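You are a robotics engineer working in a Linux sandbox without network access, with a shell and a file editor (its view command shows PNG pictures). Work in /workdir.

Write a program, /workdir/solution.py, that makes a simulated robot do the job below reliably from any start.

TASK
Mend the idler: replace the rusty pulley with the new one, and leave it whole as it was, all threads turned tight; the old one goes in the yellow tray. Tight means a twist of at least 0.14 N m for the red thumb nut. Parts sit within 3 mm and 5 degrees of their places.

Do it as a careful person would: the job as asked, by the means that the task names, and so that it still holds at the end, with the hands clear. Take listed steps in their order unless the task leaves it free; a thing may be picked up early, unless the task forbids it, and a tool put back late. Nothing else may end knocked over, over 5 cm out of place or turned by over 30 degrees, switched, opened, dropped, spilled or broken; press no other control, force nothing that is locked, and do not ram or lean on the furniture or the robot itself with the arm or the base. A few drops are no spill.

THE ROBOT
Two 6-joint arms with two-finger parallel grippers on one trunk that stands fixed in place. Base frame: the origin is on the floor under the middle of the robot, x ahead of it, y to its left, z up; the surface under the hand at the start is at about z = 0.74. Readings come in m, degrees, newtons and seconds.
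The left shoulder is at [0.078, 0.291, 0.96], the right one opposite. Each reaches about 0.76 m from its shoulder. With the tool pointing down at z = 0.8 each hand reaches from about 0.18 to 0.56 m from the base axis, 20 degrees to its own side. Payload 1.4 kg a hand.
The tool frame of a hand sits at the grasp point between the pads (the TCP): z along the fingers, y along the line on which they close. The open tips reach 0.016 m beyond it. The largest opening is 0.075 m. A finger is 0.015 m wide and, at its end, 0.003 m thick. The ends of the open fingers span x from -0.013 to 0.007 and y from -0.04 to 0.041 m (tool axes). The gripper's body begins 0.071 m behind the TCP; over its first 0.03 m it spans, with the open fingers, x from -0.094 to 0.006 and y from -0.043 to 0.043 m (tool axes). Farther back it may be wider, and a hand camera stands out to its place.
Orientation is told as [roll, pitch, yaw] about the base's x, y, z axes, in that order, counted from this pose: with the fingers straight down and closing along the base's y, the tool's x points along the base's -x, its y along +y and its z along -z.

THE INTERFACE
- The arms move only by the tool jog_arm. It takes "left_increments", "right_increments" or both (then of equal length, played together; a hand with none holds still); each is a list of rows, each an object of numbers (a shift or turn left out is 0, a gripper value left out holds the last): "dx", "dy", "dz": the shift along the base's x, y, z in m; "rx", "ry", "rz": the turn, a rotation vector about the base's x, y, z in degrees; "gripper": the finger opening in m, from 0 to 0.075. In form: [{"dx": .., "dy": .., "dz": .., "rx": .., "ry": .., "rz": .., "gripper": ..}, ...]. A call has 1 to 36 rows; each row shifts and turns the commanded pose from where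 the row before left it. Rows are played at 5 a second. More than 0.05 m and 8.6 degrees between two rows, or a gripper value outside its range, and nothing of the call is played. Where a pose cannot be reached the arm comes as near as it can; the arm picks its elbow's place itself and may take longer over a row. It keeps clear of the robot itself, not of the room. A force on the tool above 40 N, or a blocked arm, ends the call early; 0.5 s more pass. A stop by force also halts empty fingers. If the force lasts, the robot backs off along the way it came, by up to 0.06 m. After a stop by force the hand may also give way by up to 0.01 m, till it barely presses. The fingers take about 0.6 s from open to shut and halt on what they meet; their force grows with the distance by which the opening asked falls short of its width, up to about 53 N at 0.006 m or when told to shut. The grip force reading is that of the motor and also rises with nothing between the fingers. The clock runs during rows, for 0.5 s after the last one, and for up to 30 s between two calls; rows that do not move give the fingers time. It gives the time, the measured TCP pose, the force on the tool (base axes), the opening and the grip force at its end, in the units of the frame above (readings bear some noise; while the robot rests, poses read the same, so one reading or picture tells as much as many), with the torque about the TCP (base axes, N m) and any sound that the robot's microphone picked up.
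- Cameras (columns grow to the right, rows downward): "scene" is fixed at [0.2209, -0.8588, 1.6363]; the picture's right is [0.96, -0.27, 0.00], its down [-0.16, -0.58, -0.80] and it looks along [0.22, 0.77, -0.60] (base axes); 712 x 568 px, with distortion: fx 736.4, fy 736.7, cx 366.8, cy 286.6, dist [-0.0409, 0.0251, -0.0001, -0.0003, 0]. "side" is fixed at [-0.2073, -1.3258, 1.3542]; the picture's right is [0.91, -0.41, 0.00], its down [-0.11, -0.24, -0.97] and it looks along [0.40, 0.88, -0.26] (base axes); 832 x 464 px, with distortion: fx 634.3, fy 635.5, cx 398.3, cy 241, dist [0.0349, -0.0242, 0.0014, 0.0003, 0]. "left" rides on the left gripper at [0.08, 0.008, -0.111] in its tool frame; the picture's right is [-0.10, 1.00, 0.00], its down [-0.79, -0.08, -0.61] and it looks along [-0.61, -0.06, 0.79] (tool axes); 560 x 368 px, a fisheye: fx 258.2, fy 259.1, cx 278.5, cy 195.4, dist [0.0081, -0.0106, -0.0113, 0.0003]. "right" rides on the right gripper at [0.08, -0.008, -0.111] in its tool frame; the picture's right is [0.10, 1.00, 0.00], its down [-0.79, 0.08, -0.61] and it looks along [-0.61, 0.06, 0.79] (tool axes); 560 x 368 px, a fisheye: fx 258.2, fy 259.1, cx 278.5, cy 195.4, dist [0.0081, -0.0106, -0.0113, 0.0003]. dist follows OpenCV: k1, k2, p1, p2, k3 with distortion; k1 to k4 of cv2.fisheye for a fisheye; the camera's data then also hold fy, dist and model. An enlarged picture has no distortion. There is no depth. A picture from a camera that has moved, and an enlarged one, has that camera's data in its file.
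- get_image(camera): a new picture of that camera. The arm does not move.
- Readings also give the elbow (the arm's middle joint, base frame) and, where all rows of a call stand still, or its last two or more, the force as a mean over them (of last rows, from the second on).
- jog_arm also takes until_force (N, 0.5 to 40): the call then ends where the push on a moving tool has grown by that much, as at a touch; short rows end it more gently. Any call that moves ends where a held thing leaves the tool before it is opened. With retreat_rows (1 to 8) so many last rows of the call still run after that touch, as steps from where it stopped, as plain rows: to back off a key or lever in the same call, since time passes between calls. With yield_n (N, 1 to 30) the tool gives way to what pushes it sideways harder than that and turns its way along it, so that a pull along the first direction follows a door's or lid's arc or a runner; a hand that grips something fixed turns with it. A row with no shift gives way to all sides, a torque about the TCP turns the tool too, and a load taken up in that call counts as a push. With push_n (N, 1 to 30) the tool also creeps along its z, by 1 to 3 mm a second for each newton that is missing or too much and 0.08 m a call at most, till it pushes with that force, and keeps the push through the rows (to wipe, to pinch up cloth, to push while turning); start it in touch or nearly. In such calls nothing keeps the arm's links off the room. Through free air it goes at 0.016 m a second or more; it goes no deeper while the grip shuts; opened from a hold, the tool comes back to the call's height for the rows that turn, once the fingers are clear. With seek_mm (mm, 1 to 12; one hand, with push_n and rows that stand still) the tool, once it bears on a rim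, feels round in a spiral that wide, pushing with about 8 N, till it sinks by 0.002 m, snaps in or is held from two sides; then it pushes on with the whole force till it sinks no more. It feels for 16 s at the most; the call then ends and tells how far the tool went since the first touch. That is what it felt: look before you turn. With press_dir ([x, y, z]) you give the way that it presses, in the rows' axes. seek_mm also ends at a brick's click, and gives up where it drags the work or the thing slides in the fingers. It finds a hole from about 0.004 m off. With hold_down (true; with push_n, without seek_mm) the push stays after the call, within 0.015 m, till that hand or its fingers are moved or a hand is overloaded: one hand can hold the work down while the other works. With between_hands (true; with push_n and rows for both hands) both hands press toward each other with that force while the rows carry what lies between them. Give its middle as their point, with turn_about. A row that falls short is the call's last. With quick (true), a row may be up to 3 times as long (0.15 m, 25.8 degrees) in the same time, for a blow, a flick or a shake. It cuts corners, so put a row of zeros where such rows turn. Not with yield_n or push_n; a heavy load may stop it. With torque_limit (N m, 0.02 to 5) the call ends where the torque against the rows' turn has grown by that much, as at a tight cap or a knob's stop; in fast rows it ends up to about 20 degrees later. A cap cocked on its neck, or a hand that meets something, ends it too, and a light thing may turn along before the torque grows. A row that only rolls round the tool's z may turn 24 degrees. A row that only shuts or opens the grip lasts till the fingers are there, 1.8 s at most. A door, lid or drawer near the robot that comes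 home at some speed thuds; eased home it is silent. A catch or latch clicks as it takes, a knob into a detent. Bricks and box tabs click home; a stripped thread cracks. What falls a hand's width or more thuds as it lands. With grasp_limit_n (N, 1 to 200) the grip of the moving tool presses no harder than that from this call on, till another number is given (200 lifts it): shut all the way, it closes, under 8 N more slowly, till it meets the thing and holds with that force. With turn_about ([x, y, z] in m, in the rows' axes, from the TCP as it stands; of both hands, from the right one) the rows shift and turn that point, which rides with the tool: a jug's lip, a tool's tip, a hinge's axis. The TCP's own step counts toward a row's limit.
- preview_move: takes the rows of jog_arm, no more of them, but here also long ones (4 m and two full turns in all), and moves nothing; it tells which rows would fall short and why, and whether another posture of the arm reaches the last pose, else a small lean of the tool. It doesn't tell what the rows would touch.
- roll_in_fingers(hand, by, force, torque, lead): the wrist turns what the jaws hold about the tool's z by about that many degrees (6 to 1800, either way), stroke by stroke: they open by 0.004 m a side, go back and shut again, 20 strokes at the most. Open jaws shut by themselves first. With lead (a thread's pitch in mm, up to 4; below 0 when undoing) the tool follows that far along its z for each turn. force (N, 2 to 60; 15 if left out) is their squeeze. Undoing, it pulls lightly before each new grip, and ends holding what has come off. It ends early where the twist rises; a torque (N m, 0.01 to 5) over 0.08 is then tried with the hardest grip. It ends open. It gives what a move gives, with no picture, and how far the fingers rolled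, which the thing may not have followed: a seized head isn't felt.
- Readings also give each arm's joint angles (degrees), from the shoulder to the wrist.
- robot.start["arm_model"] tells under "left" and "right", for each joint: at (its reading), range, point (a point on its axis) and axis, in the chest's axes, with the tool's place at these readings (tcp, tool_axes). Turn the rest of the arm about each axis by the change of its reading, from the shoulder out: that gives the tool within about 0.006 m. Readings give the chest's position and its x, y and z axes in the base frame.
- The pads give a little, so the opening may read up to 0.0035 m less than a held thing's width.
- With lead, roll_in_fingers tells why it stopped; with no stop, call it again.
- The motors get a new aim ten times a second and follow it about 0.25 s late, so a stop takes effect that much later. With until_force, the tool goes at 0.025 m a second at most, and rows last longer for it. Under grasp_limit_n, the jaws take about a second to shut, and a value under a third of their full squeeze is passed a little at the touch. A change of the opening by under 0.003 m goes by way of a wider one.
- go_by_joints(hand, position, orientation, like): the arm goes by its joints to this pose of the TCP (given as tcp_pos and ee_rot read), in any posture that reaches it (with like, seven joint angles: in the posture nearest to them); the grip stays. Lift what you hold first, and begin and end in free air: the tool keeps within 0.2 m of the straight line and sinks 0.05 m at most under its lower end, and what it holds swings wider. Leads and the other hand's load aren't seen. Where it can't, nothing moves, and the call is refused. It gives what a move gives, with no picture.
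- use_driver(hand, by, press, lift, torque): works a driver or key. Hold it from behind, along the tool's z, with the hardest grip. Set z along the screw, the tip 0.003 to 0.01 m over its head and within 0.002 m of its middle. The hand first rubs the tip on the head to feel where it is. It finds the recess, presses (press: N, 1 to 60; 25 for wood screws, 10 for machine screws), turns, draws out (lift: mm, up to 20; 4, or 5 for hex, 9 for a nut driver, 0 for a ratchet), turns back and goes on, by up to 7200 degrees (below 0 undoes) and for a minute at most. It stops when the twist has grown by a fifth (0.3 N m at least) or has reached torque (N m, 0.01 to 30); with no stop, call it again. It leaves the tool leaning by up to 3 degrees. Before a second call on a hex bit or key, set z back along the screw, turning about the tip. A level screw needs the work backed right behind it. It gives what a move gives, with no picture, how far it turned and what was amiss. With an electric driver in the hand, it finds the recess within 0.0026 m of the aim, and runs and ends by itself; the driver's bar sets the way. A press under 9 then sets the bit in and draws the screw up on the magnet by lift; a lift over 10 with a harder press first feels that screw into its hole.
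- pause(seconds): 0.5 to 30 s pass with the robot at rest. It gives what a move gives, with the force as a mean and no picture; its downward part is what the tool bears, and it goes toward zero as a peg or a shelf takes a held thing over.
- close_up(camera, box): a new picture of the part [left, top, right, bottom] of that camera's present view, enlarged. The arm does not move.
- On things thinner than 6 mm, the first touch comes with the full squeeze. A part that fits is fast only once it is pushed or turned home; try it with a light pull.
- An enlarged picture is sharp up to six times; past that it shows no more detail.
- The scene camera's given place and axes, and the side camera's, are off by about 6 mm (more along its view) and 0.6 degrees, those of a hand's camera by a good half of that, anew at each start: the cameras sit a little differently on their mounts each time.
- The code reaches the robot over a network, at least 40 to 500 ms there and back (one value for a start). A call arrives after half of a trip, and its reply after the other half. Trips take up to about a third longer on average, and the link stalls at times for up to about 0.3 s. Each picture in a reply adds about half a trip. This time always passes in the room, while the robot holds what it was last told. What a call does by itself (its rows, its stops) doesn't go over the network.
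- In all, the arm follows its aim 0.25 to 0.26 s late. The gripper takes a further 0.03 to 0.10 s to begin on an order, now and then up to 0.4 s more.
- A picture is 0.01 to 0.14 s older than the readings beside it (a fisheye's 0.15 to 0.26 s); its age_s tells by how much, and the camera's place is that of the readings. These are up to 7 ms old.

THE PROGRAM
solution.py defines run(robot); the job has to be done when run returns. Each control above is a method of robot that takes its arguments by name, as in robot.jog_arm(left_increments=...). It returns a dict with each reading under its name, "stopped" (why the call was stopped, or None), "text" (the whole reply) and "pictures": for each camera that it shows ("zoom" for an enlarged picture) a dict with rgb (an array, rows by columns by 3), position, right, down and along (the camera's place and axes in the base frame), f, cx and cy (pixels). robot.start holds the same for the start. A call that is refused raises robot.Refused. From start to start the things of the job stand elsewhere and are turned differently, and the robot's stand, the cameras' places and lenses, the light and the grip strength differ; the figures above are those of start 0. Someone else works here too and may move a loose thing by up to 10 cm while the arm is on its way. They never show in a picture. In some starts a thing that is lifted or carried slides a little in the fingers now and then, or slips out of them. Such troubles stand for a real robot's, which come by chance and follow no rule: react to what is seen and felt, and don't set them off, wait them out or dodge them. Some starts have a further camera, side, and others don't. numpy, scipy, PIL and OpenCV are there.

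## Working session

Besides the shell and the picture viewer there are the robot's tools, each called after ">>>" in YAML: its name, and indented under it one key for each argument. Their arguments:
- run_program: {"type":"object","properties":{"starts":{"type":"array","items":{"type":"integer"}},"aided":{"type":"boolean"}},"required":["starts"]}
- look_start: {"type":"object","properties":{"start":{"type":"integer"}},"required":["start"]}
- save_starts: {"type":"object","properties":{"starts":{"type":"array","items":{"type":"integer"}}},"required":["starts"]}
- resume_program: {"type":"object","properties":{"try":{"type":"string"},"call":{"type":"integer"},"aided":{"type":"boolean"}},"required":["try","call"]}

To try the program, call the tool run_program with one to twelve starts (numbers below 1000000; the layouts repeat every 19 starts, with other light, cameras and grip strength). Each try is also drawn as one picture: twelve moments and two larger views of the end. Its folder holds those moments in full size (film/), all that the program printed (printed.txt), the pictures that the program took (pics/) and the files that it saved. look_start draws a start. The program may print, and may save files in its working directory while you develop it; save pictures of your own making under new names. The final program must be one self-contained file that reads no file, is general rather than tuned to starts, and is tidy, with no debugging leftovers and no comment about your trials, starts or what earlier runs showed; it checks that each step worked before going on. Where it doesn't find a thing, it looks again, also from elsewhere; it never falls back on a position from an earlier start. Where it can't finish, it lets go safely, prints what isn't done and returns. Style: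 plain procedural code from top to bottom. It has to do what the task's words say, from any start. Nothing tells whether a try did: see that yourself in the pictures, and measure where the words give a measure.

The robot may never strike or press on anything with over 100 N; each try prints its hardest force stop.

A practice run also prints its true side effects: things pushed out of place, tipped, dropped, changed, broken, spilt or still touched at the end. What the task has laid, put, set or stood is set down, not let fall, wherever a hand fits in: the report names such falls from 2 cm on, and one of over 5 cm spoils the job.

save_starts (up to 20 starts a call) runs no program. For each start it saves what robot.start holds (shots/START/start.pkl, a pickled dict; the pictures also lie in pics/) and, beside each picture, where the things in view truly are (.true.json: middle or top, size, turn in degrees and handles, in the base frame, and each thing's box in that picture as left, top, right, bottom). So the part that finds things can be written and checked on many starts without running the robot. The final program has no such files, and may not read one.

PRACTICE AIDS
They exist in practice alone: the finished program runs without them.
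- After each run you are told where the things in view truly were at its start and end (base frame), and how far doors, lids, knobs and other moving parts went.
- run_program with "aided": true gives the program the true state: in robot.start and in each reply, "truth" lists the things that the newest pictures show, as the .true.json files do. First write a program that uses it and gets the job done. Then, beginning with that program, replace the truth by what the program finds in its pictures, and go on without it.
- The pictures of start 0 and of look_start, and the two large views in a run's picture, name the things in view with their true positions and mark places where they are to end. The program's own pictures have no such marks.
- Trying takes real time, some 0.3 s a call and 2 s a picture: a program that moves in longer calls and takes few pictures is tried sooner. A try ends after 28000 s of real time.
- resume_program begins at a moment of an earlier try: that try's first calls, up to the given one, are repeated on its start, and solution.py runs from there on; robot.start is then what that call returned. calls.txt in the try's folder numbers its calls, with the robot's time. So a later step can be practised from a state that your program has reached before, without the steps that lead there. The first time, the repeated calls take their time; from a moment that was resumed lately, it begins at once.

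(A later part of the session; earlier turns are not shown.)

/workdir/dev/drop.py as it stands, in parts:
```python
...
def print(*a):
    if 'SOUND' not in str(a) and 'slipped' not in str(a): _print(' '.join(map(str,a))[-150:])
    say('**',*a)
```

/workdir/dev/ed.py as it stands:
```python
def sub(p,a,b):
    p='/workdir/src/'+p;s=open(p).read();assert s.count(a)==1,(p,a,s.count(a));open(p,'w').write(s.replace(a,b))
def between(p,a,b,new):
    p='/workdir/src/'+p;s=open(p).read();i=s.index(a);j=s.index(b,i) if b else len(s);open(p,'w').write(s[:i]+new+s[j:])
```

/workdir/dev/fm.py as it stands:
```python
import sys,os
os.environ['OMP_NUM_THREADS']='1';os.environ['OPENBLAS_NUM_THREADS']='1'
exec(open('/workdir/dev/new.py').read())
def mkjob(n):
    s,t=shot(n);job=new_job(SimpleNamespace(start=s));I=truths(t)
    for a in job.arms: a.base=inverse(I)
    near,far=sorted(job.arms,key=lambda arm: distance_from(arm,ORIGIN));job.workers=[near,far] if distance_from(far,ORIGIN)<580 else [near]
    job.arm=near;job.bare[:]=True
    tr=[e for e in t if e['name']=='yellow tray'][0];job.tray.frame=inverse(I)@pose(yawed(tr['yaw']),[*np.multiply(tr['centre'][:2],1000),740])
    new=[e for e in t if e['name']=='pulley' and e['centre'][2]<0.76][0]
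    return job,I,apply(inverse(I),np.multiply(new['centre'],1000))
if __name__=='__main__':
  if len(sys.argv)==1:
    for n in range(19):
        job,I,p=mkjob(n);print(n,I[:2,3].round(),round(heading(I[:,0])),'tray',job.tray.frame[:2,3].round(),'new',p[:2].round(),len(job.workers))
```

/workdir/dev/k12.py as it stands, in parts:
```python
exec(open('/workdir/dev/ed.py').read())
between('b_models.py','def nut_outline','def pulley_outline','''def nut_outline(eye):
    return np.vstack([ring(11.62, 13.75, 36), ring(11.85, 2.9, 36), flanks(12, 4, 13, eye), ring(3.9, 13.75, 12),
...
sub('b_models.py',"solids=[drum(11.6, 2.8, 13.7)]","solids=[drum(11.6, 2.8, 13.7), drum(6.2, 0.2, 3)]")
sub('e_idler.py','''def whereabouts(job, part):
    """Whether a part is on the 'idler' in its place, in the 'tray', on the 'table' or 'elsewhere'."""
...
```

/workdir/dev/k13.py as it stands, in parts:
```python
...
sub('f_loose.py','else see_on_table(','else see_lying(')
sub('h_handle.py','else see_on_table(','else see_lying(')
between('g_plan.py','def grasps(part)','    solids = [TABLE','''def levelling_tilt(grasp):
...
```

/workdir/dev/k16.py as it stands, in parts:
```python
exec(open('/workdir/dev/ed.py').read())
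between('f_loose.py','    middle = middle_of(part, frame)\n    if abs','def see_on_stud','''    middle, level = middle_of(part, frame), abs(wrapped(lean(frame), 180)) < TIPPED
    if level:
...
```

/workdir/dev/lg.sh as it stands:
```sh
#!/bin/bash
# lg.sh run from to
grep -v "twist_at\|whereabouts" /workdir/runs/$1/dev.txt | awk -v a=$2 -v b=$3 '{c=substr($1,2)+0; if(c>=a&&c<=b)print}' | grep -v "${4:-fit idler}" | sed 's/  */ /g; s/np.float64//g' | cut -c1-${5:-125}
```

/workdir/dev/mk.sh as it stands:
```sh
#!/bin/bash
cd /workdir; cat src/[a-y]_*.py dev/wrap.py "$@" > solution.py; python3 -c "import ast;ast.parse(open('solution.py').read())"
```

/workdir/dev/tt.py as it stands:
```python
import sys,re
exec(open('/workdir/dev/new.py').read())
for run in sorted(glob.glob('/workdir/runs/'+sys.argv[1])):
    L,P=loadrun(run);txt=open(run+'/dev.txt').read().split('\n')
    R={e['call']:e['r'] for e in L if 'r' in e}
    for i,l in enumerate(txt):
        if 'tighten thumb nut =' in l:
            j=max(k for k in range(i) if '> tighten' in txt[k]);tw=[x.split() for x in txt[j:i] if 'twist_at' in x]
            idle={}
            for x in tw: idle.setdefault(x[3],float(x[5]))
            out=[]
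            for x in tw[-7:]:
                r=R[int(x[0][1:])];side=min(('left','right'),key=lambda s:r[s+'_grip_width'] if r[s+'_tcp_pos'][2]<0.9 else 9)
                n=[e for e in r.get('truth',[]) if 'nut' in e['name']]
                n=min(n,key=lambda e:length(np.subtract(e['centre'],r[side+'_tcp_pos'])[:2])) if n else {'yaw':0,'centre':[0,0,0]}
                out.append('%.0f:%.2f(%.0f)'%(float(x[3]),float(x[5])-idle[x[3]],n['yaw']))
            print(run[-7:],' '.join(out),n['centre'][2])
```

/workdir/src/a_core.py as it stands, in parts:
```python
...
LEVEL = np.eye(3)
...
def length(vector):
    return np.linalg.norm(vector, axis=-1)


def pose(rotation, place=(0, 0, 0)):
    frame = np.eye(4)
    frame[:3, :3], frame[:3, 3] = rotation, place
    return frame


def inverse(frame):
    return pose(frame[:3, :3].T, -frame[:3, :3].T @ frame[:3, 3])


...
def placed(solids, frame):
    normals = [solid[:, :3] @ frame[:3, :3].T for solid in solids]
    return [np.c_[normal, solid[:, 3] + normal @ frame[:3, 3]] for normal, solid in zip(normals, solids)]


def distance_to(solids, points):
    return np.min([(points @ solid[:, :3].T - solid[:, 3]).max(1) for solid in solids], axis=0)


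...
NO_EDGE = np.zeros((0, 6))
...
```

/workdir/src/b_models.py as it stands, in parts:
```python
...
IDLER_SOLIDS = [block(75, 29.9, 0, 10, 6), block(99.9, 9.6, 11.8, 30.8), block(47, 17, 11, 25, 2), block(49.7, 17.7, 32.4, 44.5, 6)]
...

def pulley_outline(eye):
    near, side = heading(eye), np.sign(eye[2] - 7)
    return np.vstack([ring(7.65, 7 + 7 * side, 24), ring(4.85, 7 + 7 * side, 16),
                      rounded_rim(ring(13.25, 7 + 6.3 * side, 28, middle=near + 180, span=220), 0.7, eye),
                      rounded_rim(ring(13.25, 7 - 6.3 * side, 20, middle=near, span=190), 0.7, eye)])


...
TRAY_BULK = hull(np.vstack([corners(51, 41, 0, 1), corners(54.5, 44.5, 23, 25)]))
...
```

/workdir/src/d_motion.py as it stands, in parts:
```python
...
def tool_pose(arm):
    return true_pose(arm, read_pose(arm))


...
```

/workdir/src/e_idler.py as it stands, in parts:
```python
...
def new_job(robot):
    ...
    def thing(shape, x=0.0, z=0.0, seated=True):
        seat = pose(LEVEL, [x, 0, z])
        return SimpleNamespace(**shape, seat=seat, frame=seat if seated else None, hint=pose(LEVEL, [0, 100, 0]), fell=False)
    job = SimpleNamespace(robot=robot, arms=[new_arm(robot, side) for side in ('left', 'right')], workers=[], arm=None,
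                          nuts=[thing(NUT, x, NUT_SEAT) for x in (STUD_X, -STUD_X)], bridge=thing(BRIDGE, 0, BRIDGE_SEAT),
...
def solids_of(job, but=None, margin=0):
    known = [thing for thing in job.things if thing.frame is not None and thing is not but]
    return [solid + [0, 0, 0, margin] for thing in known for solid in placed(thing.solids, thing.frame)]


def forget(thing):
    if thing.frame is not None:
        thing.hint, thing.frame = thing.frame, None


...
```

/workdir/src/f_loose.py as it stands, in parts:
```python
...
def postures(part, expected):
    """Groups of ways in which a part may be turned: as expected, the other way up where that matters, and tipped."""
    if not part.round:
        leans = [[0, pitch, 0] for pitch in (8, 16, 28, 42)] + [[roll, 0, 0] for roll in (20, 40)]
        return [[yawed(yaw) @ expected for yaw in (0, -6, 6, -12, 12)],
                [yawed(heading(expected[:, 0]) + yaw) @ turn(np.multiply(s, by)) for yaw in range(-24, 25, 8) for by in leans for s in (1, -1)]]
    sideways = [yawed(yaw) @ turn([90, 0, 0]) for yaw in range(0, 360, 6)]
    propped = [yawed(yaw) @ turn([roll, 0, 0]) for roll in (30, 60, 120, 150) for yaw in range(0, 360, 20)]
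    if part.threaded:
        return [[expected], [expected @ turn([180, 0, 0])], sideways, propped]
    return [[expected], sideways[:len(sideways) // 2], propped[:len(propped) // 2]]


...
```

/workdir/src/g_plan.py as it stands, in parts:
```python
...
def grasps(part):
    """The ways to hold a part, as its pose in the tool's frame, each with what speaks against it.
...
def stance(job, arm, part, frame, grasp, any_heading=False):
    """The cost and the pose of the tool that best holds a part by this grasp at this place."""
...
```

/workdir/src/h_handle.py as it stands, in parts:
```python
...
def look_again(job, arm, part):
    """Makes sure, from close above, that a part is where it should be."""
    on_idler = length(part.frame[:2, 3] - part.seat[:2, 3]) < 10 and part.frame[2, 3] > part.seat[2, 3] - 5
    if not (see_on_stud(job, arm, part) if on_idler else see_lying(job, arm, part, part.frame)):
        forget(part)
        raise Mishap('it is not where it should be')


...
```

View /workdir/m1.png

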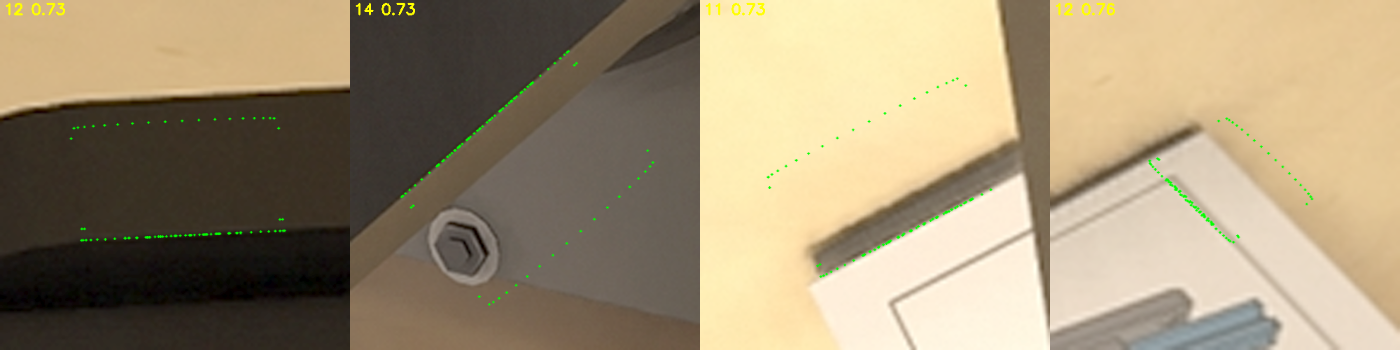

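```bash
cd /workdir; cat > /tmp/e4.py <<'E'
exec(open('/workdir/dev/ed.py').read())
sub('b_models.py','''def pulley_outline(eye):
''','''def pulley_outline(eye):
    """Seen edge-on, a pulley's rings would match any straight edge, so it then has none."""
    if abs(eye[2] - 7) < 0.15 * length(eye):
        return NO_EDGE
''')
sub('e_idler.py','''hint=pose(LEVEL, [0, 100, 0]), fell=False)''','''hint=pose(LEVEL, [0, 100, 0]),
                               handled=False, fell=False)''')
sub('f_loose.py','''    """Groups of ways in which a part may be turned: as expected, the other way up where that matters, and tipped."""
''','''    """Groups of ways in which a part may be turned: as expected and, once handled, the other way up or tipped."""
    if not part.handled:
        return [[expected]]
''')
sub('h_handle.py','''    forget(part)
    arm.load, arm.grasp = part, inverse(tool_pose(arm)) @ frame
''','''    forget(part)
    arm.load, arm.grasp, part.handled = part, inverse(tool_pose(arm)) @ frame, True
''')
E
python3 /tmp/e4.py
cat >> dev/fm.py <<'E'
  else:
    for n in map(int,sys.argv[1:]):
        job,I,p=mkjob(n);job.rusty.frame=None;job.bridge.frame=None
        for nut in job.nuts: nut.frame=None
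        print('layout',n,I[:2,3].round(),flush=True)
        for y in range(-190,241,20):
            row=''
            for x in range(240,-261,-20):
                f=pose(LEVEL,[x,y,0])
                if distance_to(IDLER_SOLIDS+solids_of(job,job.new)+placed([TRAY_BULK],job.tray.frame),np.array([[x,y,7.],[x,y,14.]])).min()<15: row+='#';continue
                job.new.frame=f;ok='X'
                for arm in job.workers:
                    if ok=='X' and any(stance(job,arm,job.new,f,g)[1] is not None for g,_ in grasps(job.new)): ok='.'
                row+=ok
            print('%4d'%y,row,flush=True)
E
time (python3 dev/fm.py 0 8 > /tmp/a.txt & python3 dev/fm.py 14 18 > /tmp/b.txt; wait); paste /tmp/a.txt /tmp/b.txt | expand -t 36
```

```text
layout 0 [478.  50.]                layout 14 [409. 267.]
-190 ..............XX..........     -190 .........................X
-170 ..........................     -170 ..........................
-150 ..........................     -150 ..........................
-130 ..........................     -130 ..........................
-110 ..........................     -110 ..........................
 -90 ..........................      -90 ..........................
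 -70 ..........................      -70 ..........................
 -50 ..........................      -50 ..........................
 -30 ........#########.........      -30 ........#########.........
 -10 ######.###########........      -10 ######.###########........
  10 ######.###########........       10 ######.###########........
  30 ######..#########.........       30 ######..#########.........
  50 ######....................       50 ######....................
  70 ######....................       70 ######....................
  90 ######....................       90 ######....................
 110 ..........................      110 XXXXXX....................
 130 ..........................      130 XXXXXXX...................
 150 ..........................      150 XXXXXXXX..................
 170 ..........................      170 XXXXXXXXX.................
 190 ..........................      190 XXXXXXXXXX................
 210 ..........................      210 XXXXXXXXXXX...............
 230 ..........................      230 XXXXXXXXXXXX..............
layout 8 [528. 100.]                layout 18 [ 478. -100.]
-190 .........XXXXXXXXXXXXXXXXX     -190 .......X..................
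-170 ............XXXXXXXXXXXXXX     -170 ..........................
-150 ............XXXXXXXXXXXXXX     -150 ..........................
-130 ..............XXXXXXXXXXXX     -130 ..........................
-110 ...............X.XXXXXXXXX     -110 ..........................
 -90 .....................XXXXX      -90 ..........................
 -70 .......................XXX      -70 ..........................
 -50 ..............X.........XX      -50 ..........................
 -30 ........#########........X      -30 ........#########.........
 -10 ######.###########........      -10 ######.###########........
  10 ######.###########........       10 ######.###########........
  30 ######..#########.........       30 ######..#########.........
  50 ######....................       50 ######....................
  70 ######....................       70 ######....................
  90 ######....................       90 ######....................
 110 ..........................      110 ..........................
 130 ..........................      130 ..........................
 150 ..........................      150 ..........................
 170 .........................X      170 ..........................
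 190 .........................X      190 ..........................
 210 ........................XX      210 ..........................
 230 ........................XX      230 ..........................
real	3m40.352s
user	6m1.606s
sys	0m0.112s
```

```bash
cd /workdir
cat src/[a-y]_*.py > /tmp/all.py; python3 -m pyflakes /tmp/all.py 2>&1 | head; python3 - <<'E'
import ast,re
s=open('/tmp/all.py').read();t=ast.parse(s)
names=[n.name for n in t.body if isinstance(n,(ast.FunctionDef,ast.ClassDef))]+[x.id for n in t.body if isinstance(n,ast.Assign) for x in ast.walk(n.targets[0]) if isinstance(x,ast.Name)]
print('unused',[n for n in names if len(re.findall(r'\b%s\b'%n,s))<2])
for f in ast.walk(t):
    if isinstance(f,ast.FunctionDef):
        used={x.id for x in ast.walk(f) if isinstance(x,ast.Name) and isinstance(x.ctx,ast.Load)}
        st={x.id for x in ast.walk(f) if isinstance(x,ast.Name) and isinstance(x.ctx,ast.Store)}|{a.arg for a in f.args.args}
        if st-used-{'_'}: print(f.name,st-used)
        sh=(st&set(names))
        if sh: print('shadows',f.name,sh)
import collections
print(collections.Counter(len(l)//10*10 for l in s.split('\n') if len(l)>=120))
E
grep -n '.\{131,\}' src/*.py | wc -l
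```

```text
python3.13: No module named pyflakes
unused []
shadows rounded_edge {'outward'}
shadows hand_points {'opening'}
shadows finger_solids {'opening'}
shadows finger_outline {'opening'}
shadows shown_edges {'screens', 'run'}
shadows nearest_edges {'aside'}
shadows fit_edges {'screens'}
shadows match_shape {'screens', 'slide'}
shadows find_rust {'rims'}
shadows spin {'rise'}
Counter({120: 37, 130: 19, 140: 7})
23
```

```bash
cd /workdir; grep -n '.\{126,\}' src/*.py | cut -c5-
```

```text
b_models.py:10:IDLER_SOLIDS = [block(75, 29.9, 0, 10, 6), block(99.9, 9.6, 11.8, 30.8), block(47, 17, 11, 25, 2), block(49.7, 17.7, 32.4, 44.5, 6)]
b_models.py:65:# play how far over its seat it may be and still count as put on, and leeway how far off its stud it may be and still slide on.
b_models.py:67:NUT = dict(name='thumb nut', colour='red', patch=(7, 7), round=True, threaded=True, width=23.8, height=14.0, grip=4.8, play=8.5,
b_models.py:69:PULLEY = dict(name='new pulley', colour='grey', patch=(8, 8), round=True, threaded=False, width=28.0, height=14.0, grip=4.5, play=2.0,
b_models.py:70:              leeway=0.45, outline=pulley_outline, solids=[drum(12, 0.5, 13.5), drum(13.5, 12.3, 13.9), drum(13.5, 0.1, 1.7)],
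b_models.py:73:BRIDGE = dict(name='bridge', colour='blue', patch=(36, 7), round=False, threaded=False, width=18.0, height=9.0, grip=3.8, play=2.0,
b_models.py:74:              leeway=0.65, outline=bridge_outline, solids=[block(24, 9, 0.7, 8.3), drum(10.4, 0.7, 8.3, STUD_X), drum(10.4, 0.7, 8.3, -STUD_X)],
c_vision.py:88:    small = cv2.GaussianBlur(cv2.resize(tones(picture), None, fx=shrink, fy=shrink, interpolation=cv2.INTER_AREA), (0, 0), 0.7)
c_vision.py:91:    return np.pad((slopes - np.roll(slopes, 4, 0)).clip(0) / (slopes + 6), [(0, 0), (border, border + 1), (border, border + 1)])
c_vision.py:105:        score = sum(maps[way, row:row + 2 * border + 1, column:column + 2 * border + 1] for way, (column, row) in zip(ways, cells))
d_motion.py:87:    """By about how many millimetres and degrees the arm fails to reach a pose, or comes too near the robot's body or other hand."""
d_motion.py:189:    """Moves straight up or down till the tool stays behind by so much or is pushed back, eases off, and tells how far it came."""
e_idler.py:74:    if length(off[:2, 3]) < 2.5 and length(off[:2, 0] - [1, 0]) < (9 if part.round else 0.07) and lean(off) < 5 and off[2, 3] < part.play:
e_idler.py:87:    nuts, bridge, rail = (cv2.blur(coloured(tints_at(picture, apply(view, grid + z * UP)) - table, colour).astype('f4'), (size, size))
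e_idler.py:149:    for side, tilt, back, height in ((0, 15, 50, 150), (-45, 22, 30, 135), (45, 22, 30, 135), (0, 30, 20, 130), (20, 10, 60, 140)):
e_idler.py:194:    rims = {x: [ring(12.5, z, 20, x, middle=heading(eye - [x, 0, 0]), span=150)[:, :3] for z in (62, 65, 68)] for x in (STUD_X, -STUD_X)}
f_loose.py:3:VIEWPOINTS = np.array([[0, 140, 0], [0, 20, 0]] + [[s * x, y, 0] for x, y in ((170, 90), (140, -20), (90, 210)) for s in (1, -1)])
f_loose.py:43:    """Finds the pose near the guessed one in which the tray's silhouette covers what is yellow; tells whether there is one."""
f_loose.py:52:        fits = [max((fit @ pose(yawed(yaw), [x, y, 0]) for x, y, yaw in step * moves), key=lambda frame: covered(frame).sum()) for fit in fits]
f_loose.py:66:                [yawed(heading(expected[:, 0]) + yaw) @ turn(np.multiply(s, by)) for yaw in range(-24, 25, 8) for by in leans for s in (1, -1)]]
f_loose.py:75:    """The pose in which an enlarged picture shows a part near the guessed ones, or None; the first group of guesses is favoured."""
f_loose.py:82:        frame, quality = match_shape(picture, part, [view @ guess for guess in guesses], within, spread, screening, grain, finalists)
f_loose.py:93:    groups = [[centred(part, rotation, middle) for rotation in group for middle in middles] for group in postures(part, guess[:3, :3])]
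f_loose.py:123:    twins = [other.frame for other in job.things if other is not thing and other.colour == thing.colour and other.frame is not None]
f_loose.py:144:            arm, view = min(views, key=lambda entry: distance_from(entry[0], point) + 200 * (entry[0] is not job.arm) + 4 * shortfall(*entry))
g_plan.py:41:                column, row = ((points[points[:, 2] < 40] - GROUND[0, 0])[:, :2] / CELL).astype(int).clip(0, np.subtract(job.bare.shape[::-1], 1)).T
g_plan.py:44:                options.append((abs(aside(arm, tool)) / 30 + (10 - gaps[1:]).clip(0).max() + clutter + 6 * unseen + failures(arm, tool), tool))
g_plan.py:87:    """The arm and the grasp for taking a part to a place, or to the table if it is tipped or no arm manages the whole way."""
h_handle.py:10:            guesses = [deeper(guess @ pose(turn(axis * angle)), depth) for angle in angles for depth in (0, -2.5, 2.5, -5, 5)]
h_handle.py:27:    return shifted(part.seat, max(0, part.frame[2, 3] - part.seat[2, 3]) * UP) if whereabouts(job, part) == 'idler' else part.frame
h_handle.py:76:    """The grasp of an upright part that would stand as the held one does, once the hand has levelled that as far as it may."""
h_handle.py:122:    """Brings the held part, by sight, to a pose just over the studs; gives the tool's pose that does so and the part's height."""
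h_handle.py:134:        if length(off[:2]) < arm.load.leeway + 0.1 * attempt and -2.5 < off[2] < 1.5 and length(askew[:2]) < 2 and abs(askew[2]) < 1:
i_nuts.py:11:    return max(((tilt, [yaw for yaw in yaws if shortfall(arm, hand_pose(point, yaw, tilt)) < 0.3]) for tilt in (22, 28, 34, 40)),
i_nuts.py:30:    """Turns a nut, stroke by stroke, so that it travels by so much along its stud; above 0 undoes it, and ends holding it once it is free."""
i_nuts.py:66:    """Turns a nut in short steps till three grips in a row feel it tight; the grip is light enough to slip before the thread suffers."""
y_job.py:85:             ('take the bridge off', bring, job.bridge, 'table'), ('put the rusty pulley in the tray', bring, job.rusty, 'tray'),
```

```bash
cd /workdir; dev/mk.sh dev/full.py; rm -rf dev/src_023; cp -r src dev/src_023
```

```text
(no output)
```

>>> run_program:
  starts: [90,84,75,74,73,87,91,77,85,80,89,83]
  aided: true

```text
start 90: the program ran to its end; ended at 839 s after 534 calls; force stops 0; side effects: none; picture: runs/023_start90/film.png
truly, at the start (base frame, m): pulley middle [0.474, 0.305, 0.747], turned -103.0 degrees; brass spacer middle [0.387, 0.289, 0.793], turned -45.0 degrees; pulley middle [0.43, 0.246, 0.793], turned -45.0 degrees; brass spacer middle [0.43, 0.246, 0.807], turned -45.0 degrees; idler bridge middle [0.409, 0.267, 0.819], turned -45.0 degrees; red thumb nut middle [0.387, 0.289, 0.83], turned -45.0 degrees; red thumb nut middle [0.43, 0.246, 0.83], turned -45.0 degrees; rusty pulley middle [0.387, 0.289, 0.807], turned -45.0 degrees; yellow tray top [0.239, 0.38, 0.744], turned -45.0 degrees; yellow tray middle [0.239, 0.38, 0.752], turned -45.0 degrees; leaflet middle [0.518, 0.54, 0.873], turned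 -35.0 degrees
truly, at the end (base frame, m): pulley middle [0.388, 0.289, 0.807], turned -78.0 degrees; brass spacer middle [0.388, 0.289, 0.793], turned -45.0 degrees; pulley middle [0.43, 0.246, 0.793], turned -45.0 degrees; brass spacer middle [0.43, 0.246, 0.807], turned -45.0 degrees; idler bridge middle [0.408, 0.268, 0.819], turned -45.0 degrees; red thumb nut middle [0.387, 0.289, 0.83], turned -55.0 degrees; red thumb nut middle [0.43, 0.246, 0.83], turned -66.0 degrees; rusty pulley middle [0.255, 0.368, 0.751], turned -105.0 degrees; yellow tray top [0.239, 0.38, 0.744], turned -45.0 degrees; yellow tray middle [0.239, 0.38, 0.752], turned -45.0 degrees; leaflet middle [0.518, 0.54, 0.873], turned -35.0 degrees
The idler is mended.
cpu 54 s, pics 92

start 84: the program ran to its end; ended at 889 s after 534 calls; force stops 0; side effects: none; picture: runs/023_start84/film.png
truly, at the start (base frame, m): pulley middle [0.346, 0.126, 0.747], turned 155.0 degrees; brass spacer middle [0.528, 0.13, 0.793], turned -90.0 degrees; pulley middle [0.528, 0.07, 0.793], turned -90.0 degrees; brass spacer middle [0.528, 0.07, 0.807], turned -90.0 degrees; idler bridge middle [0.528, 0.1, 0.819], turned -90.0 degrees; red thumb nut middle [0.528, 0.13, 0.83], turned -90.0 degrees; red thumb nut middle [0.528, 0.07, 0.83], turned -90.0 degrees; rusty pulley middle [0.528, 0.13, 0.807], turned -90.0 degrees; yellow tray top [0.488, 0.3, 0.744], turned -90.0 degrees; yellow tray middle [0.488, 0.3, 0.752], turned -90.0 degrees
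truly, at the end (base frame, m): pulley middle [0.528, 0.129, 0.807], turned 153.0 degrees; brass spacer middle [0.528, 0.13, 0.793], turned -90.0 degrees; pulley middle [0.528, 0.07, 0.793], turned -90.0 degrees; brass spacer middle [0.528, 0.07, 0.807], turned -90.0 degrees; idler bridge middle [0.528, 0.1, 0.819], turned -90.0 degrees; red thumb nut middle [0.528, 0.13, 0.83], turned -153.0 degrees; red thumb nut middle [0.528, 0.07, 0.83], turned -152.0 degrees; rusty pulley middle [0.477, 0.299, 0.751], turned -43.0 degrees; yellow tray top [0.489, 0.3, 0.744], turned -90.0 degrees; yellow tray middle [0.489, 0.3, 0.752], turned -90.0 degrees
put the new pulley on: it is not where it should be
The idler is mended.
cpu 54 s, pics 91

start 75: the program ran to its end; ended at 981 s after 544 calls; force stops 0; side effects: none; picture: runs/023_start75/film.png
truly, at the start (base frame, m): pulley middle [0.554, -0.146, 0.747], turned 69.0 degrees; brass spacer middle [0.478, -0.07, 0.793], turned -90.0 degrees; pulley middle [0.478, -0.13, 0.793], turned -90.0 degrees; brass spacer middle [0.478, -0.13, 0.807], turned -90.0 degrees; idler bridge middle [0.478, -0.1, 0.819], turned -90.0 degrees; red thumb nut middle [0.478, -0.07, 0.83], turned -90.0 degrees; red thumb nut middle [0.478, -0.13, 0.83], turned -90.0 degrees; rusty pulley middle [0.478, -0.07, 0.807], turned -90.0 degrees; yellow tray top [0.438, 0.1, 0.744], turned -90.0 degrees; yellow tray middle [0.438, 0.1, 0.752], turned -90.0 degrees
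truly, at the end (base frame, m): pulley middle [0.478, -0.07, 0.807], turned 94.0 degrees; brass spacer middle [0.478, -0.07, 0.793], turned -90.0 degrees; pulley middle [0.478, -0.13, 0.793], turned -90.0 degrees; brass spacer middle [0.478, -0.13, 0.807], turned -90.0 degrees; idler bridge middle [0.478, -0.101, 0.819], turned -90.0 degrees; red thumb nut middle [0.478, -0.07, 0.83], turned -27.0 degrees; red thumb nut middle [0.478, -0.13, 0.83], turned -43.0 degrees; rusty pulley middle [0.439, 0.099, 0.751], turned -90.0 degrees; yellow tray top [0.438, 0.1, 0.744], turned -90.0 degrees; yellow tray middle [0.438, 0.1, 0.752], turned -90.0 degrees
The idler is mended.
cpu 53 s, pics 91

start 74: the program ran to its end; ended at 830 s after 510 calls; force stops 0; side effects: none; picture: runs/023_start74/film.png
truly, at the start (base frame, m): pulley middle [0.475, -0.287, 0.747], turned 22.0 degrees; brass spacer middle [0.478, -0.07, 0.793], turned -90.0 degrees; pulley middle [0.478, -0.13, 0.793], turned -90.0 degrees; brass spacer middle [0.478, -0.13, 0.807], turned -90.0 degrees; idler bridge middle [0.478, -0.1, 0.819], turned -90.0 degrees; red thumb nut middle [0.478, -0.07, 0.83], turned -90.0 degrees; red thumb nut middle [0.478, -0.13, 0.83], turned -90.0 degrees; rusty pulley middle [0.478, -0.07, 0.807], turned -90.0 degrees; yellow tray top [0.438, 0.1, 0.744], turned -90.0 degrees; yellow tray middle [0.438, 0.1, 0.752], turned -90.0 degrees
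truly, at the end (base frame, m): pulley middle [0.478, -0.07, 0.807], turned 58.0 degrees; brass spacer middle [0.478, -0.07, 0.793], turned -90.0 degrees; pulley middle [0.478, -0.13, 0.793], turned -90.0 degrees; brass spacer middle [0.478, -0.13, 0.807], turned -90.0 degrees; idler bridge middle [0.478, -0.101, 0.819], turned -90.0 degrees; red thumb nut middle [0.478, -0.07, 0.83], turned -24.0 degrees; red thumb nut middle [0.478, -0.13, 0.83], turned -49.0 degrees; rusty pulley middle [0.44, 0.101, 0.751], turned -90.0 degrees; yellow tray top [0.438, 0.1, 0.744], turned -90.0 degrees; yellow tray middle [0.438, 0.1, 0.752], turned -90.0 degrees
The idler is mended.
cpu 56 s, pics 87

start 73: the program ran to its end; ended at 893 s after 527 calls; force stops 0; side effects: none; picture: runs/023_start73/film.png
truly, at the start (base frame, m): pulley middle [0.572, -0.024, 0.747], turned 84.0 degrees; brass spacer middle [0.478, 0.08, 0.793], turned -90.0 degrees; pulley middle [0.478, 0.02, 0.793], turned -90.0 degrees; brass spacer middle [0.478, 0.02, 0.807], turned -90.0 degrees; idler bridge middle [0.478, 0.05, 0.819], turned -90.0 degrees; red thumb nut middle [0.478, 0.08, 0.83], turned -90.0 degrees; red thumb nut middle [0.478, 0.02, 0.83], turned -90.0 degrees; rusty pulley middle [0.478, 0.08, 0.807], turned -90.0 degrees; yellow tray top [0.366, 0.017, 0.744], turned -122.0 degrees; yellow tray middle [0.366, 0.017, 0.752], turned -122.0 degrees
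truly, at the end (base frame, m): pulley middle [0.478, 0.079, 0.807], turned 120.0 degrees; brass spacer middle [0.478, 0.08, 0.793], turned -90.0 degrees; pulley middle [0.478, 0.02, 0.793], turned -90.0 degrees; brass spacer middle [0.478, 0.02, 0.807], turned -90.0 degrees; idler bridge middle [0.478, 0.05, 0.819], turned -90.0 degrees; red thumb nut middle [0.478, 0.08, 0.83], turned -136.0 degrees; red thumb nut middle [0.478, 0.02, 0.83], turned -129.0 degrees; rusty pulley middle [0.379, 0.01, 0.751], turned -88.0 degrees; yellow tray top [0.367, 0.016, 0.744], turned -122.0 degrees; yellow tray middle [0.367, 0.016, 0.752], turned -122.0 degrees
The idler is mended.
cpu 54 s, pics 88

start 87: the program ran to its end; ended at 982 s after 550 calls; force stops 0; side effects: none; picture: runs/023_start87/film.png
truly, at the start (base frame, m): pulley middle [0.509, -0.203, 0.747], turned 2.0 degrees; brass spacer middle [0.478, -0.02, 0.793], turned -90.0 degrees; pulley middle [0.478, -0.08, 0.793], turned -90.0 degrees; brass spacer middle [0.478, -0.08, 0.807], turned -90.0 degrees; idler bridge middle [0.478, -0.05, 0.819], turned -90.0 degrees; red thumb nut middle [0.478, -0.02, 0.83], turned -90.0 degrees; red thumb nut middle [0.478, -0.08, 0.83], turned -90.0 degrees; rusty pulley middle [0.478, -0.02, 0.807], turned -90.0 degrees; yellow tray top [0.359, -0.059, 0.744], turned 93.0 degrees; yellow tray middle [0.359, -0.059, 0.752], turned 93.0 degrees
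truly, at the end (base frame, m): pulley middle [0.478, -0.02, 0.807], turned 27.0 degrees; brass spacer middle [0.478, -0.02, 0.793], turned -90.0 degrees; pulley middle [0.478, -0.08, 0.793], turned -90.0 degrees; brass spacer middle [0.478, -0.08, 0.807], turned -90.0 degrees; idler bridge middle [0.478, -0.05, 0.819], turned -91.0 degrees; red thumb nut middle [0.478, -0.02, 0.83], turned -49.0 degrees; red thumb nut middle [0.478, -0.08, 0.83], turned -66.0 degrees; rusty pulley middle [0.372, -0.058, 0.751], turned -97.0 degrees; yellow tray top [0.36, -0.059, 0.744], turned 93.0 degrees; yellow tray middle [0.36, -0.059, 0.752], turned 93.0 degrees
The idler is mended.
cpu 53 s, pics 92

start 91: the program ran to its end; ended at 1027 s after 595 calls; force stops 0; side effects: none; picture: runs/023_start91/film.png
truly, at the start (base frame, m): pulley middle [0.516, 0.092, 0.747], turned 5.0 degrees; brass spacer middle [0.478, -0.02, 0.793], turned -90.0 degrees; pulley middle [0.478, -0.08, 0.793], turned -90.0 degrees; brass spacer middle [0.478, -0.08, 0.807], turned -90.0 degrees; idler bridge middle [0.478, -0.05, 0.819], turned -90.0 degrees; red thumb nut middle [0.478, -0.02, 0.83], turned -90.0 degrees; red thumb nut middle [0.478, -0.08, 0.83], turned -90.0 degrees; rusty pulley middle [0.478, -0.02, 0.807], turned -90.0 degrees; yellow tray top [0.438, 0.15, 0.744], turned -90.0 degrees; yellow tray middle [0.438, 0.15, 0.752], turned -90.0 degrees
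truly, at the end (base frame, m): pulley middle [0.478, -0.02, 0.807], turned 41.0 degrees; brass spacer middle [0.478, -0.02, 0.793], turned -90.0 degrees; pulley middle [0.478, -0.08, 0.793], turned -90.0 degrees; brass spacer middle [0.478, -0.08, 0.807], turned -90.0 degrees; idler bridge middle [0.478, -0.051, 0.819], turned -90.0 degrees; red thumb nut middle [0.478, -0.02, 0.83], turned -37.0 degrees; red thumb nut middle [0.478, -0.08, 0.83], turned -30.0 degrees; rusty pulley middle [0.44, 0.153, 0.751], turned -79.0 degrees; yellow tray top [0.439, 0.151, 0.744], turned -90.0 degrees; yellow tray middle [0.439, 0.151, 0.752], turned -90.0 degrees
put the new pulley on: something is in the way of the fingers
The idler is mended.
cpu 57 s, pics 96

start 77: the program ran to its end; ended at 932 s after 560 calls; force stops 0; side effects: none; picture: runs/023_start77/film.png
truly, at the start (base frame, m): pulley middle [0.556, 0.123, 0.747], turned -91.0 degrees; brass spacer middle [0.478, 0.08, 0.793], turned -90.0 degrees; pulley middle [0.478, 0.02, 0.793], turned -90.0 degrees; brass spacer middle [0.478, 0.02, 0.807], turned -90.0 degrees; idler bridge middle [0.478, 0.05, 0.819], turned -90.0 degrees; red thumb nut middle [0.478, 0.08, 0.83], turned -90.0 degrees; red thumb nut middle [0.478, 0.02, 0.83], turned -90.0 degrees; rusty pulley middle [0.478, 0.08, 0.807], turned -90.0 degrees; yellow tray top [0.438, 0.25, 0.744], turned -90.0 degrees; yellow tray middle [0.438, 0.25, 0.752], turned -90.0 degrees
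truly, at the end (base frame, m): pulley middle [0.478, 0.079, 0.807], turned -85.0 degrees; brass spacer middle [0.478, 0.08, 0.793], turned -90.0 degrees; pulley middle [0.478, 0.02, 0.793], turned -90.0 degrees; brass spacer middle [0.478, 0.02, 0.807], turned -90.0 degrees; idler bridge middle [0.479, 0.05, 0.819], turned -90.0 degrees; red thumb nut middle [0.478, 0.08, 0.83], turned -138.0 degrees; red thumb nut middle [0.478, 0.02, 0.83], turned -130.0 degrees; rusty pulley middle [0.449, 0.25, 0.751], turned -56.0 degrees; yellow tray top [0.439, 0.25, 0.744], turned -90.0 degrees; yellow tray middle [0.439, 0.25, 0.752], turned -90.0 degrees
put the new pulley on: it is not where it should be
The idler is mended.
cpu 59 s, pics 101

start 85: the program ran to its end; ended at 888 s after 544 calls; force stops 0; side effects: none; picture: runs/023_start85/film.png
truly, at the start (base frame, m): pulley middle [0.607, 0.07, 0.747], turned -104.0 degrees; brass spacer middle [0.478, 0.08, 0.793], turned -90.0 degrees; pulley middle [0.478, 0.02, 0.793], turned -90.0 degrees; brass spacer middle [0.478, 0.02, 0.807], turned -90.0 degrees; idler bridge middle [0.478, 0.05, 0.819], turned -90.0 degrees; red thumb nut middle [0.478, 0.08, 0.83], turned -90.0 degrees; red thumb nut middle [0.478, 0.02, 0.83], turned -90.0 degrees; rusty pulley middle [0.478, 0.08, 0.807], turned -90.0 degrees; yellow tray top [0.438, 0.25, 0.744], turned -90.0 degrees; yellow tray middle [0.438, 0.25, 0.752], turned -90.0 degrees
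truly, at the end (base frame, m): pulley middle [0.478, 0.079, 0.807], turned -104.0 degrees; brass spacer middle [0.478, 0.08, 0.793], turned -90.0 degrees; pulley middle [0.478, 0.02, 0.793], turned -90.0 degrees; brass spacer middle [0.478, 0.02, 0.807], turned -90.0 degrees; idler bridge middle [0.478, 0.049, 0.819], turned -90.0 degrees; red thumb nut middle [0.478, 0.08, 0.83], turned -126.0 degrees; red thumb nut middle [0.478, 0.02, 0.83], turned -124.0 degrees; rusty pulley middle [0.45, 0.25, 0.751], turned -54.0 degrees; yellow tray top [0.438, 0.25, 0.744], turned -90.0 degrees; yellow tray middle [0.438, 0.25, 0.752], turned -90.0 degrees
The idler is mended.
cpu 53 s, pics 92

start 80: the program ran to its end; ended at 904 s after 570 calls; force stops 0; side effects: none; picture: runs/023_start80/film.png
truly, at the start (base frame, m): pulley middle [0.388, -0.273, 0.747], turned 52.0 degrees; brass spacer middle [0.478, -0.07, 0.793], turned -90.0 degrees; pulley middle [0.478, -0.13, 0.793], turned -90.0 degrees; brass spacer middle [0.478, -0.13, 0.807], turned -90.0 degrees; idler bridge middle [0.478, -0.1, 0.819], turned -90.0 degrees; red thumb nut middle [0.478, -0.07, 0.83], turned -90.0 degrees; red thumb nut middle [0.478, -0.13, 0.83], turned -90.0 degrees; rusty pulley middle [0.478, -0.07, 0.807], turned -90.0 degrees; yellow tray top [0.438, 0.1, 0.744], turned -90.0 degrees; yellow tray middle [0.438, 0.1, 0.752], turned -90.0 degrees
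truly, at the end (base frame, m): pulley middle [0.478, -0.07, 0.807], turned 88.0 degrees; brass spacer middle [0.478, -0.07, 0.793], turned -90.0 degrees; pulley middle [0.478, -0.13, 0.793], turned -90.0 degrees; brass spacer middle [0.478, -0.13, 0.807], turned -90.0 degrees; idler bridge middle [0.477, -0.1, 0.819], turned -90.0 degrees; red thumb nut middle [0.478, -0.07, 0.83], turned -35.0 degrees; red thumb nut middle [0.478, -0.13, 0.83], turned -26.0 degrees; rusty pulley middle [0.442, 0.101, 0.751], turned -90.0 degrees; yellow tray top [0.439, 0.1, 0.744], turned -90.0 degrees; yellow tray middle [0.439, 0.1, 0.752], turned -90.0 degrees
screw the second nut tight: it is not tight on the bridge
screw the second nut tight: it is not tight on the bridge
The idler is mended.
cpu 58 s, pics 94

start 89: the program ran to its end; ended at 980 s after 563 calls; force stops 0; side effects: none; picture: runs/023_start89/film.png
truly, at the start (base frame, m): pulley middle [0.468, -0.19, 0.747], turned -95.0 degrees; brass spacer middle [0.478, 0.03, 0.793], turned -90.0 degrees; pulley middle [0.478, -0.03, 0.793], turned -90.0 degrees; brass spacer middle [0.478, -0.03, 0.807], turned -90.0 degrees; idler bridge middle [0.478, 0.0, 0.819], turned -90.0 degrees; red thumb nut middle [0.478, 0.03, 0.83], turned -90.0 degrees; red thumb nut middle [0.478, -0.03, 0.83], turned -90.0 degrees; rusty pulley middle [0.478, 0.03, 0.807], turned -90.0 degrees; yellow tray top [0.438, 0.2, 0.744], turned -90.0 degrees; yellow tray middle [0.438, 0.2, 0.752], turned -90.0 degrees; leaflet middle [0.681, 0.023, 0.873], turned -89.0 degrees
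truly, at the end (base frame, m): pulley middle [0.479, 0.03, 0.807], turned -71.0 degrees; brass spacer middle [0.478, 0.03, 0.793], turned -90.0 degrees; pulley middle [0.478, -0.03, 0.793], turned -90.0 degrees; brass spacer middle [0.478, -0.03, 0.807], turned -90.0 degrees; idler bridge middle [0.478, -0.001, 0.819], turned -90.0 degrees; red thumb nut middle [0.478, 0.03, 0.83], turned -43.0 degrees; red thumb nut middle [0.478, -0.03, 0.83], turned -68.0 degrees; rusty pulley middle [0.445, 0.209, 0.751], turned -79.0 degrees; yellow tray top [0.441, 0.204, 0.744], turned -90.0 degrees; yellow tray middle [0.441, 0.204, 0.752], turned -90.0 degrees
put the rusty pulley in the tray: no free spot is seen for the rusty pulley
The idler is mended.
cpu 67 s, pics 100

start 83: the program ran to its end; ended at 990 s after 535 calls; force stops 0; side effects: none; picture: runs/023_start83/film.png
truly, at the start (base frame, m): pulley middle [0.429, -0.044, 0.747], turned -153.0 degrees; brass spacer middle [0.478, 0.13, 0.793], turned -90.0 degrees; pulley middle [0.478, 0.07, 0.793], turned -90.0 degrees; brass spacer middle [0.478, 0.07, 0.807], turned -90.0 degrees; idler bridge middle [0.478, 0.1, 0.819], turned -90.0 degrees; red thumb nut middle [0.478, 0.13, 0.83], turned -90.0 degrees; red thumb nut middle [0.478, 0.07, 0.83], turned -90.0 degrees; rusty pulley middle [0.478, 0.13, 0.807], turned -90.0 degrees; yellow tray top [0.438, 0.3, 0.744], turned -90.0 degrees; yellow tray middle [0.438, 0.3, 0.752], turned -90.0 degrees
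truly, at the end (base frame, m): pulley middle [0.478, 0.129, 0.807], turned -153.0 degrees; brass spacer middle [0.478, 0.13, 0.793], turned -90.0 degrees; pulley middle [0.478, 0.07, 0.793], turned -90.0 degrees; brass spacer middle [0.478, 0.07, 0.807], turned -90.0 degrees; idler bridge middle [0.479, 0.1, 0.819], turned -90.0 degrees; red thumb nut middle [0.478, 0.13, 0.83], turned -114.0 degrees; red thumb nut middle [0.478, 0.07, 0.83], turned -138.0 degrees; rusty pulley middle [0.425, 0.3, 0.751], turned -44.0 degrees; yellow tray top [0.438, 0.3, 0.744], turned -90.0 degrees; yellow tray middle [0.438, 0.3, 0.752], turned -90.0 degrees
The idler is mended.
cpu 51 s, pics 86
```

```bash
cd /workdir; grep "\*\* " runs/023_start{84,77,91,80,89}/dev.txt | grep -v "cpu\|mended" | cut -c6-130; echo; c=$(grep "not tight" runs/023_start80/dev.txt | head -1 | cut -d' ' -f1 | tr -d c); dev/lg.sh 023_start80 $((c-50)) 560 "fit idler\|see_part" | head -30; python3 dev/tt.py '023_*' | cut -c1-200 | head -40
```

```text
023_start84/dev.txt:c201 t374 ** put the new pulley on: it is not where it should be
023_start77/dev.txt:c204 t384 ** put the new pulley on: it is not where it should be
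023_start91/dev.txt:c204 t401 ** put the new pulley on: something is in the way of the fingers
023_start80/dev.txt:c510 t826 ** screw the second nut tight: it is not tight on the bridge
023_start80/dev.txt:c537 t860 ** screw the second nut tight: it is not tight on the bridge
023_start89/dev.txt:c187 t374 ** put the rusty pulley in the tray: no free spot is seen for the rusty pulley

c463 t767 fit thumb nut p81 q0.91 off [0.2 0.1 1.5] [0.3 0.3 0. ]
c463 t767 nut_height thumb nut = 1.52
c463 t767 > tighten thumb nut
c507 t822 tighten thumb nut = True
c510 t826 fit thumb nut p83 q0.85 off [0.2 0.5 1. ] [ 0.4 0.2 -0. ]
c510 t826 nut_height thumb nut = 1.00
c510 t826 ** screw the second nut tight: it is not tight on the bridge
c513 t829 fit thumb nut p85 q0.85 off [0.2 0.4 0.9] [ 0.4 0.2 -0. ]
c513 t829 nut_height thumb nut = 0.91
c513 t829 > tighten thumb nut
c534 t856 tighten thumb nut = True
c537 t860 fit thumb nut p87 q0.81 off [0.1 0.6 1. ] [0.4 0.3 0. ]
c537 t860 nut_height thumb nut = 1.04
c537 t860 ** screw the second nut tight: it is not tight on the bridge
c540 t863 fit thumb nut p89 q0.85 off [0.2 0.6 1. ] [0.4 0.3 0. ]
c540 t863 nut_height thumb nut = 1.01
c540 t863 > tighten thumb nut
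start73 -57:0.00(-78) -69:-0.02(-90) -89:0.04(-110) -109:0.31(-129) -57:0.28(-131) -57:0.18(-131) -69:0.33(-136) 0.83
start73 -63:0.02(-74) -75:-0.01(-86) -95:0.09(-106) -115:0.17(-124) -135:0.20(-129) -63:0.34(-129) -63:0.22(-129) 0.831
start74 -131:0.00(36) 1:0.05(28) -11:-0.02(16) -31:0.07(-3) -51:0.20(-22) 1:0.43(-24) 1:0.44(-24) 0.83
start74 -138:0.03(12) -6:0.04(5) -18:-0.05(-7) -38:0.05(-26) -58:0.21(-45) -6:0.32(-49) -6:0.32(-49) 0.83
start75 0:0.00(31) -12:0.07(19) -32:0.01(-1) -52:0.16(-19) -72:0.26(-27) 0:0.23(-27) 0:0.27(-27) 0.83
start75 -38:0.00(-18) -58:0.19(-37) -78:0.27(-43) -6:0.15(-43) -18:0.27(-43) -6:0.17(-43) -18:0.22(-43) 0.831
start77 -88:0.04(-110) -108:0.18(-129) -128:0.32(-138) -56:0.07(-138) -68:0.24(-138) -56:0.12(-138) -68:0.28(-138) 0.83
start77 -75:0.03(-77) -95:0.06(-97) -115:0.12(-116) -135:0.19(-130) -155:0.38(-130) -63:0.25(-130) -63:0.34(-130) 0.83
start80 1:-0.01(20) -11:-0.03(8) -31:0.05(-12) -51:0.32(-31) 1:0.20(-32) 1:0.19(-35) -11:0.29(-35) 0.83
start80 -138:0.07(39) -6:0.07(31) -18:0.01(19) -38:0.03(-1) -58:0.32(-20) -6:0.21(-26) -6:0.28(-26) 0.83
start80 -78:0.00(-26) -98:0.00(-26) -118:0.00(-26) -138:0.00(-26) -6:0.26(-26) -6:0.28(-26) -6:0.31(-26) 0.83
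start80 -78:0.00(-26) -98:0.00(-26) -118:0.00(-26) -138:0.00(-26) -6:0.29(-26) -6:0.29(-26) -6:0.32(-26) 0.83
start83 -62:-0.02(-66) -82:-0.04(-87) -102:0.12(-105) -122:0.08(-114) -142:0.27(-114) -50:0.26(-114) -50:0.31(-114) 0.83
start83 -88:0.08(-110) -108:0.14(-129) -128:0.35(-138) -56:0.07(-138) -68:0.28(-138) -56:0.07(-138) -68:0.37(-138) 0.83
start84 -80:0.00(-123) -100:0.10(-143) -120:0.14(-153) -140:0.19(-153) -160:0.24(-153) -48:0.21(-153) -48:0.25(-153) 0.831
start84 -55:-0.02(-93) -67:0.03(-106) -87:-0.02(-125) -107:0.13(-144) -127:0.25(-152) -55:0.21(-152) -55:0.22(-152) 0.83
start85 -187:0.02(-64) -55:0.00(-72) -67:0.03(-83) -87:0.02(-103) -107:0.23(-122) -55:0.33(-127) -55:0.35(-127) 0.83
start85 -73:-0.01(-80) -93:0.07(-100) -113:0.20(-119) -133:0.15(-124) -153:0.33(-124) -61:0.37(-124) -61:0.38(-124) 0.831
start87 -6:0.02(-1) -26:0.02(-21) -46:0.16(-40) -66:0.23(-49) 6:0.19(-49) -6:0.29(-49) 6:0.21(-49) 0.83
start87 -132:0.02(-2) 0:0.09(-10) -12:0.00(-22) -32:0.05(-42) -52:0.23(-61) 0:0.33(-66) 0:0.41(-66) 0.83
start89 10:-0.03(19) -2:-0.03(7) -22:0.03(-13) -42:0.19(-32) -62:0.35(-43) 10:0.21(-43) 10:0.26(-43) 0.831
start89 5:-0.04(-9) -7:0.10(-22) -27:-0.02(-41) -47:0.15(-60) -67:0.42(-68) 5:0.35(-68) 5:0.23(-68) 0.83
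start90 -75:0.01(7) -87:0.06(-5) -107:0.04(-25) -127:0.23(-44) -75:0.16(-51) -87:0.22(-55) -75:0.31(-55) 0.83
start90 -93:0.04(-19) -113:0.04(-38) -133:0.16(-57) -153:0.22(-67) -81:0.19(-66) -93:0.26(-67) -81:0.21(-67) 0.83
start91 -7:0.16(-37) -27:0.23(-37) 5:0.13(-37) -7:0.16(-37) -27:0.21(-37) 5:0.21(-37) 5:0.28(-37) 0.83
start91 -1:0.07(28) -13:0.01(15) -33:0.03(-5) -53:0.21(-24) -1:0.15(-30) -13:0.33(-30) -1:0.21(-30) 0.83
```

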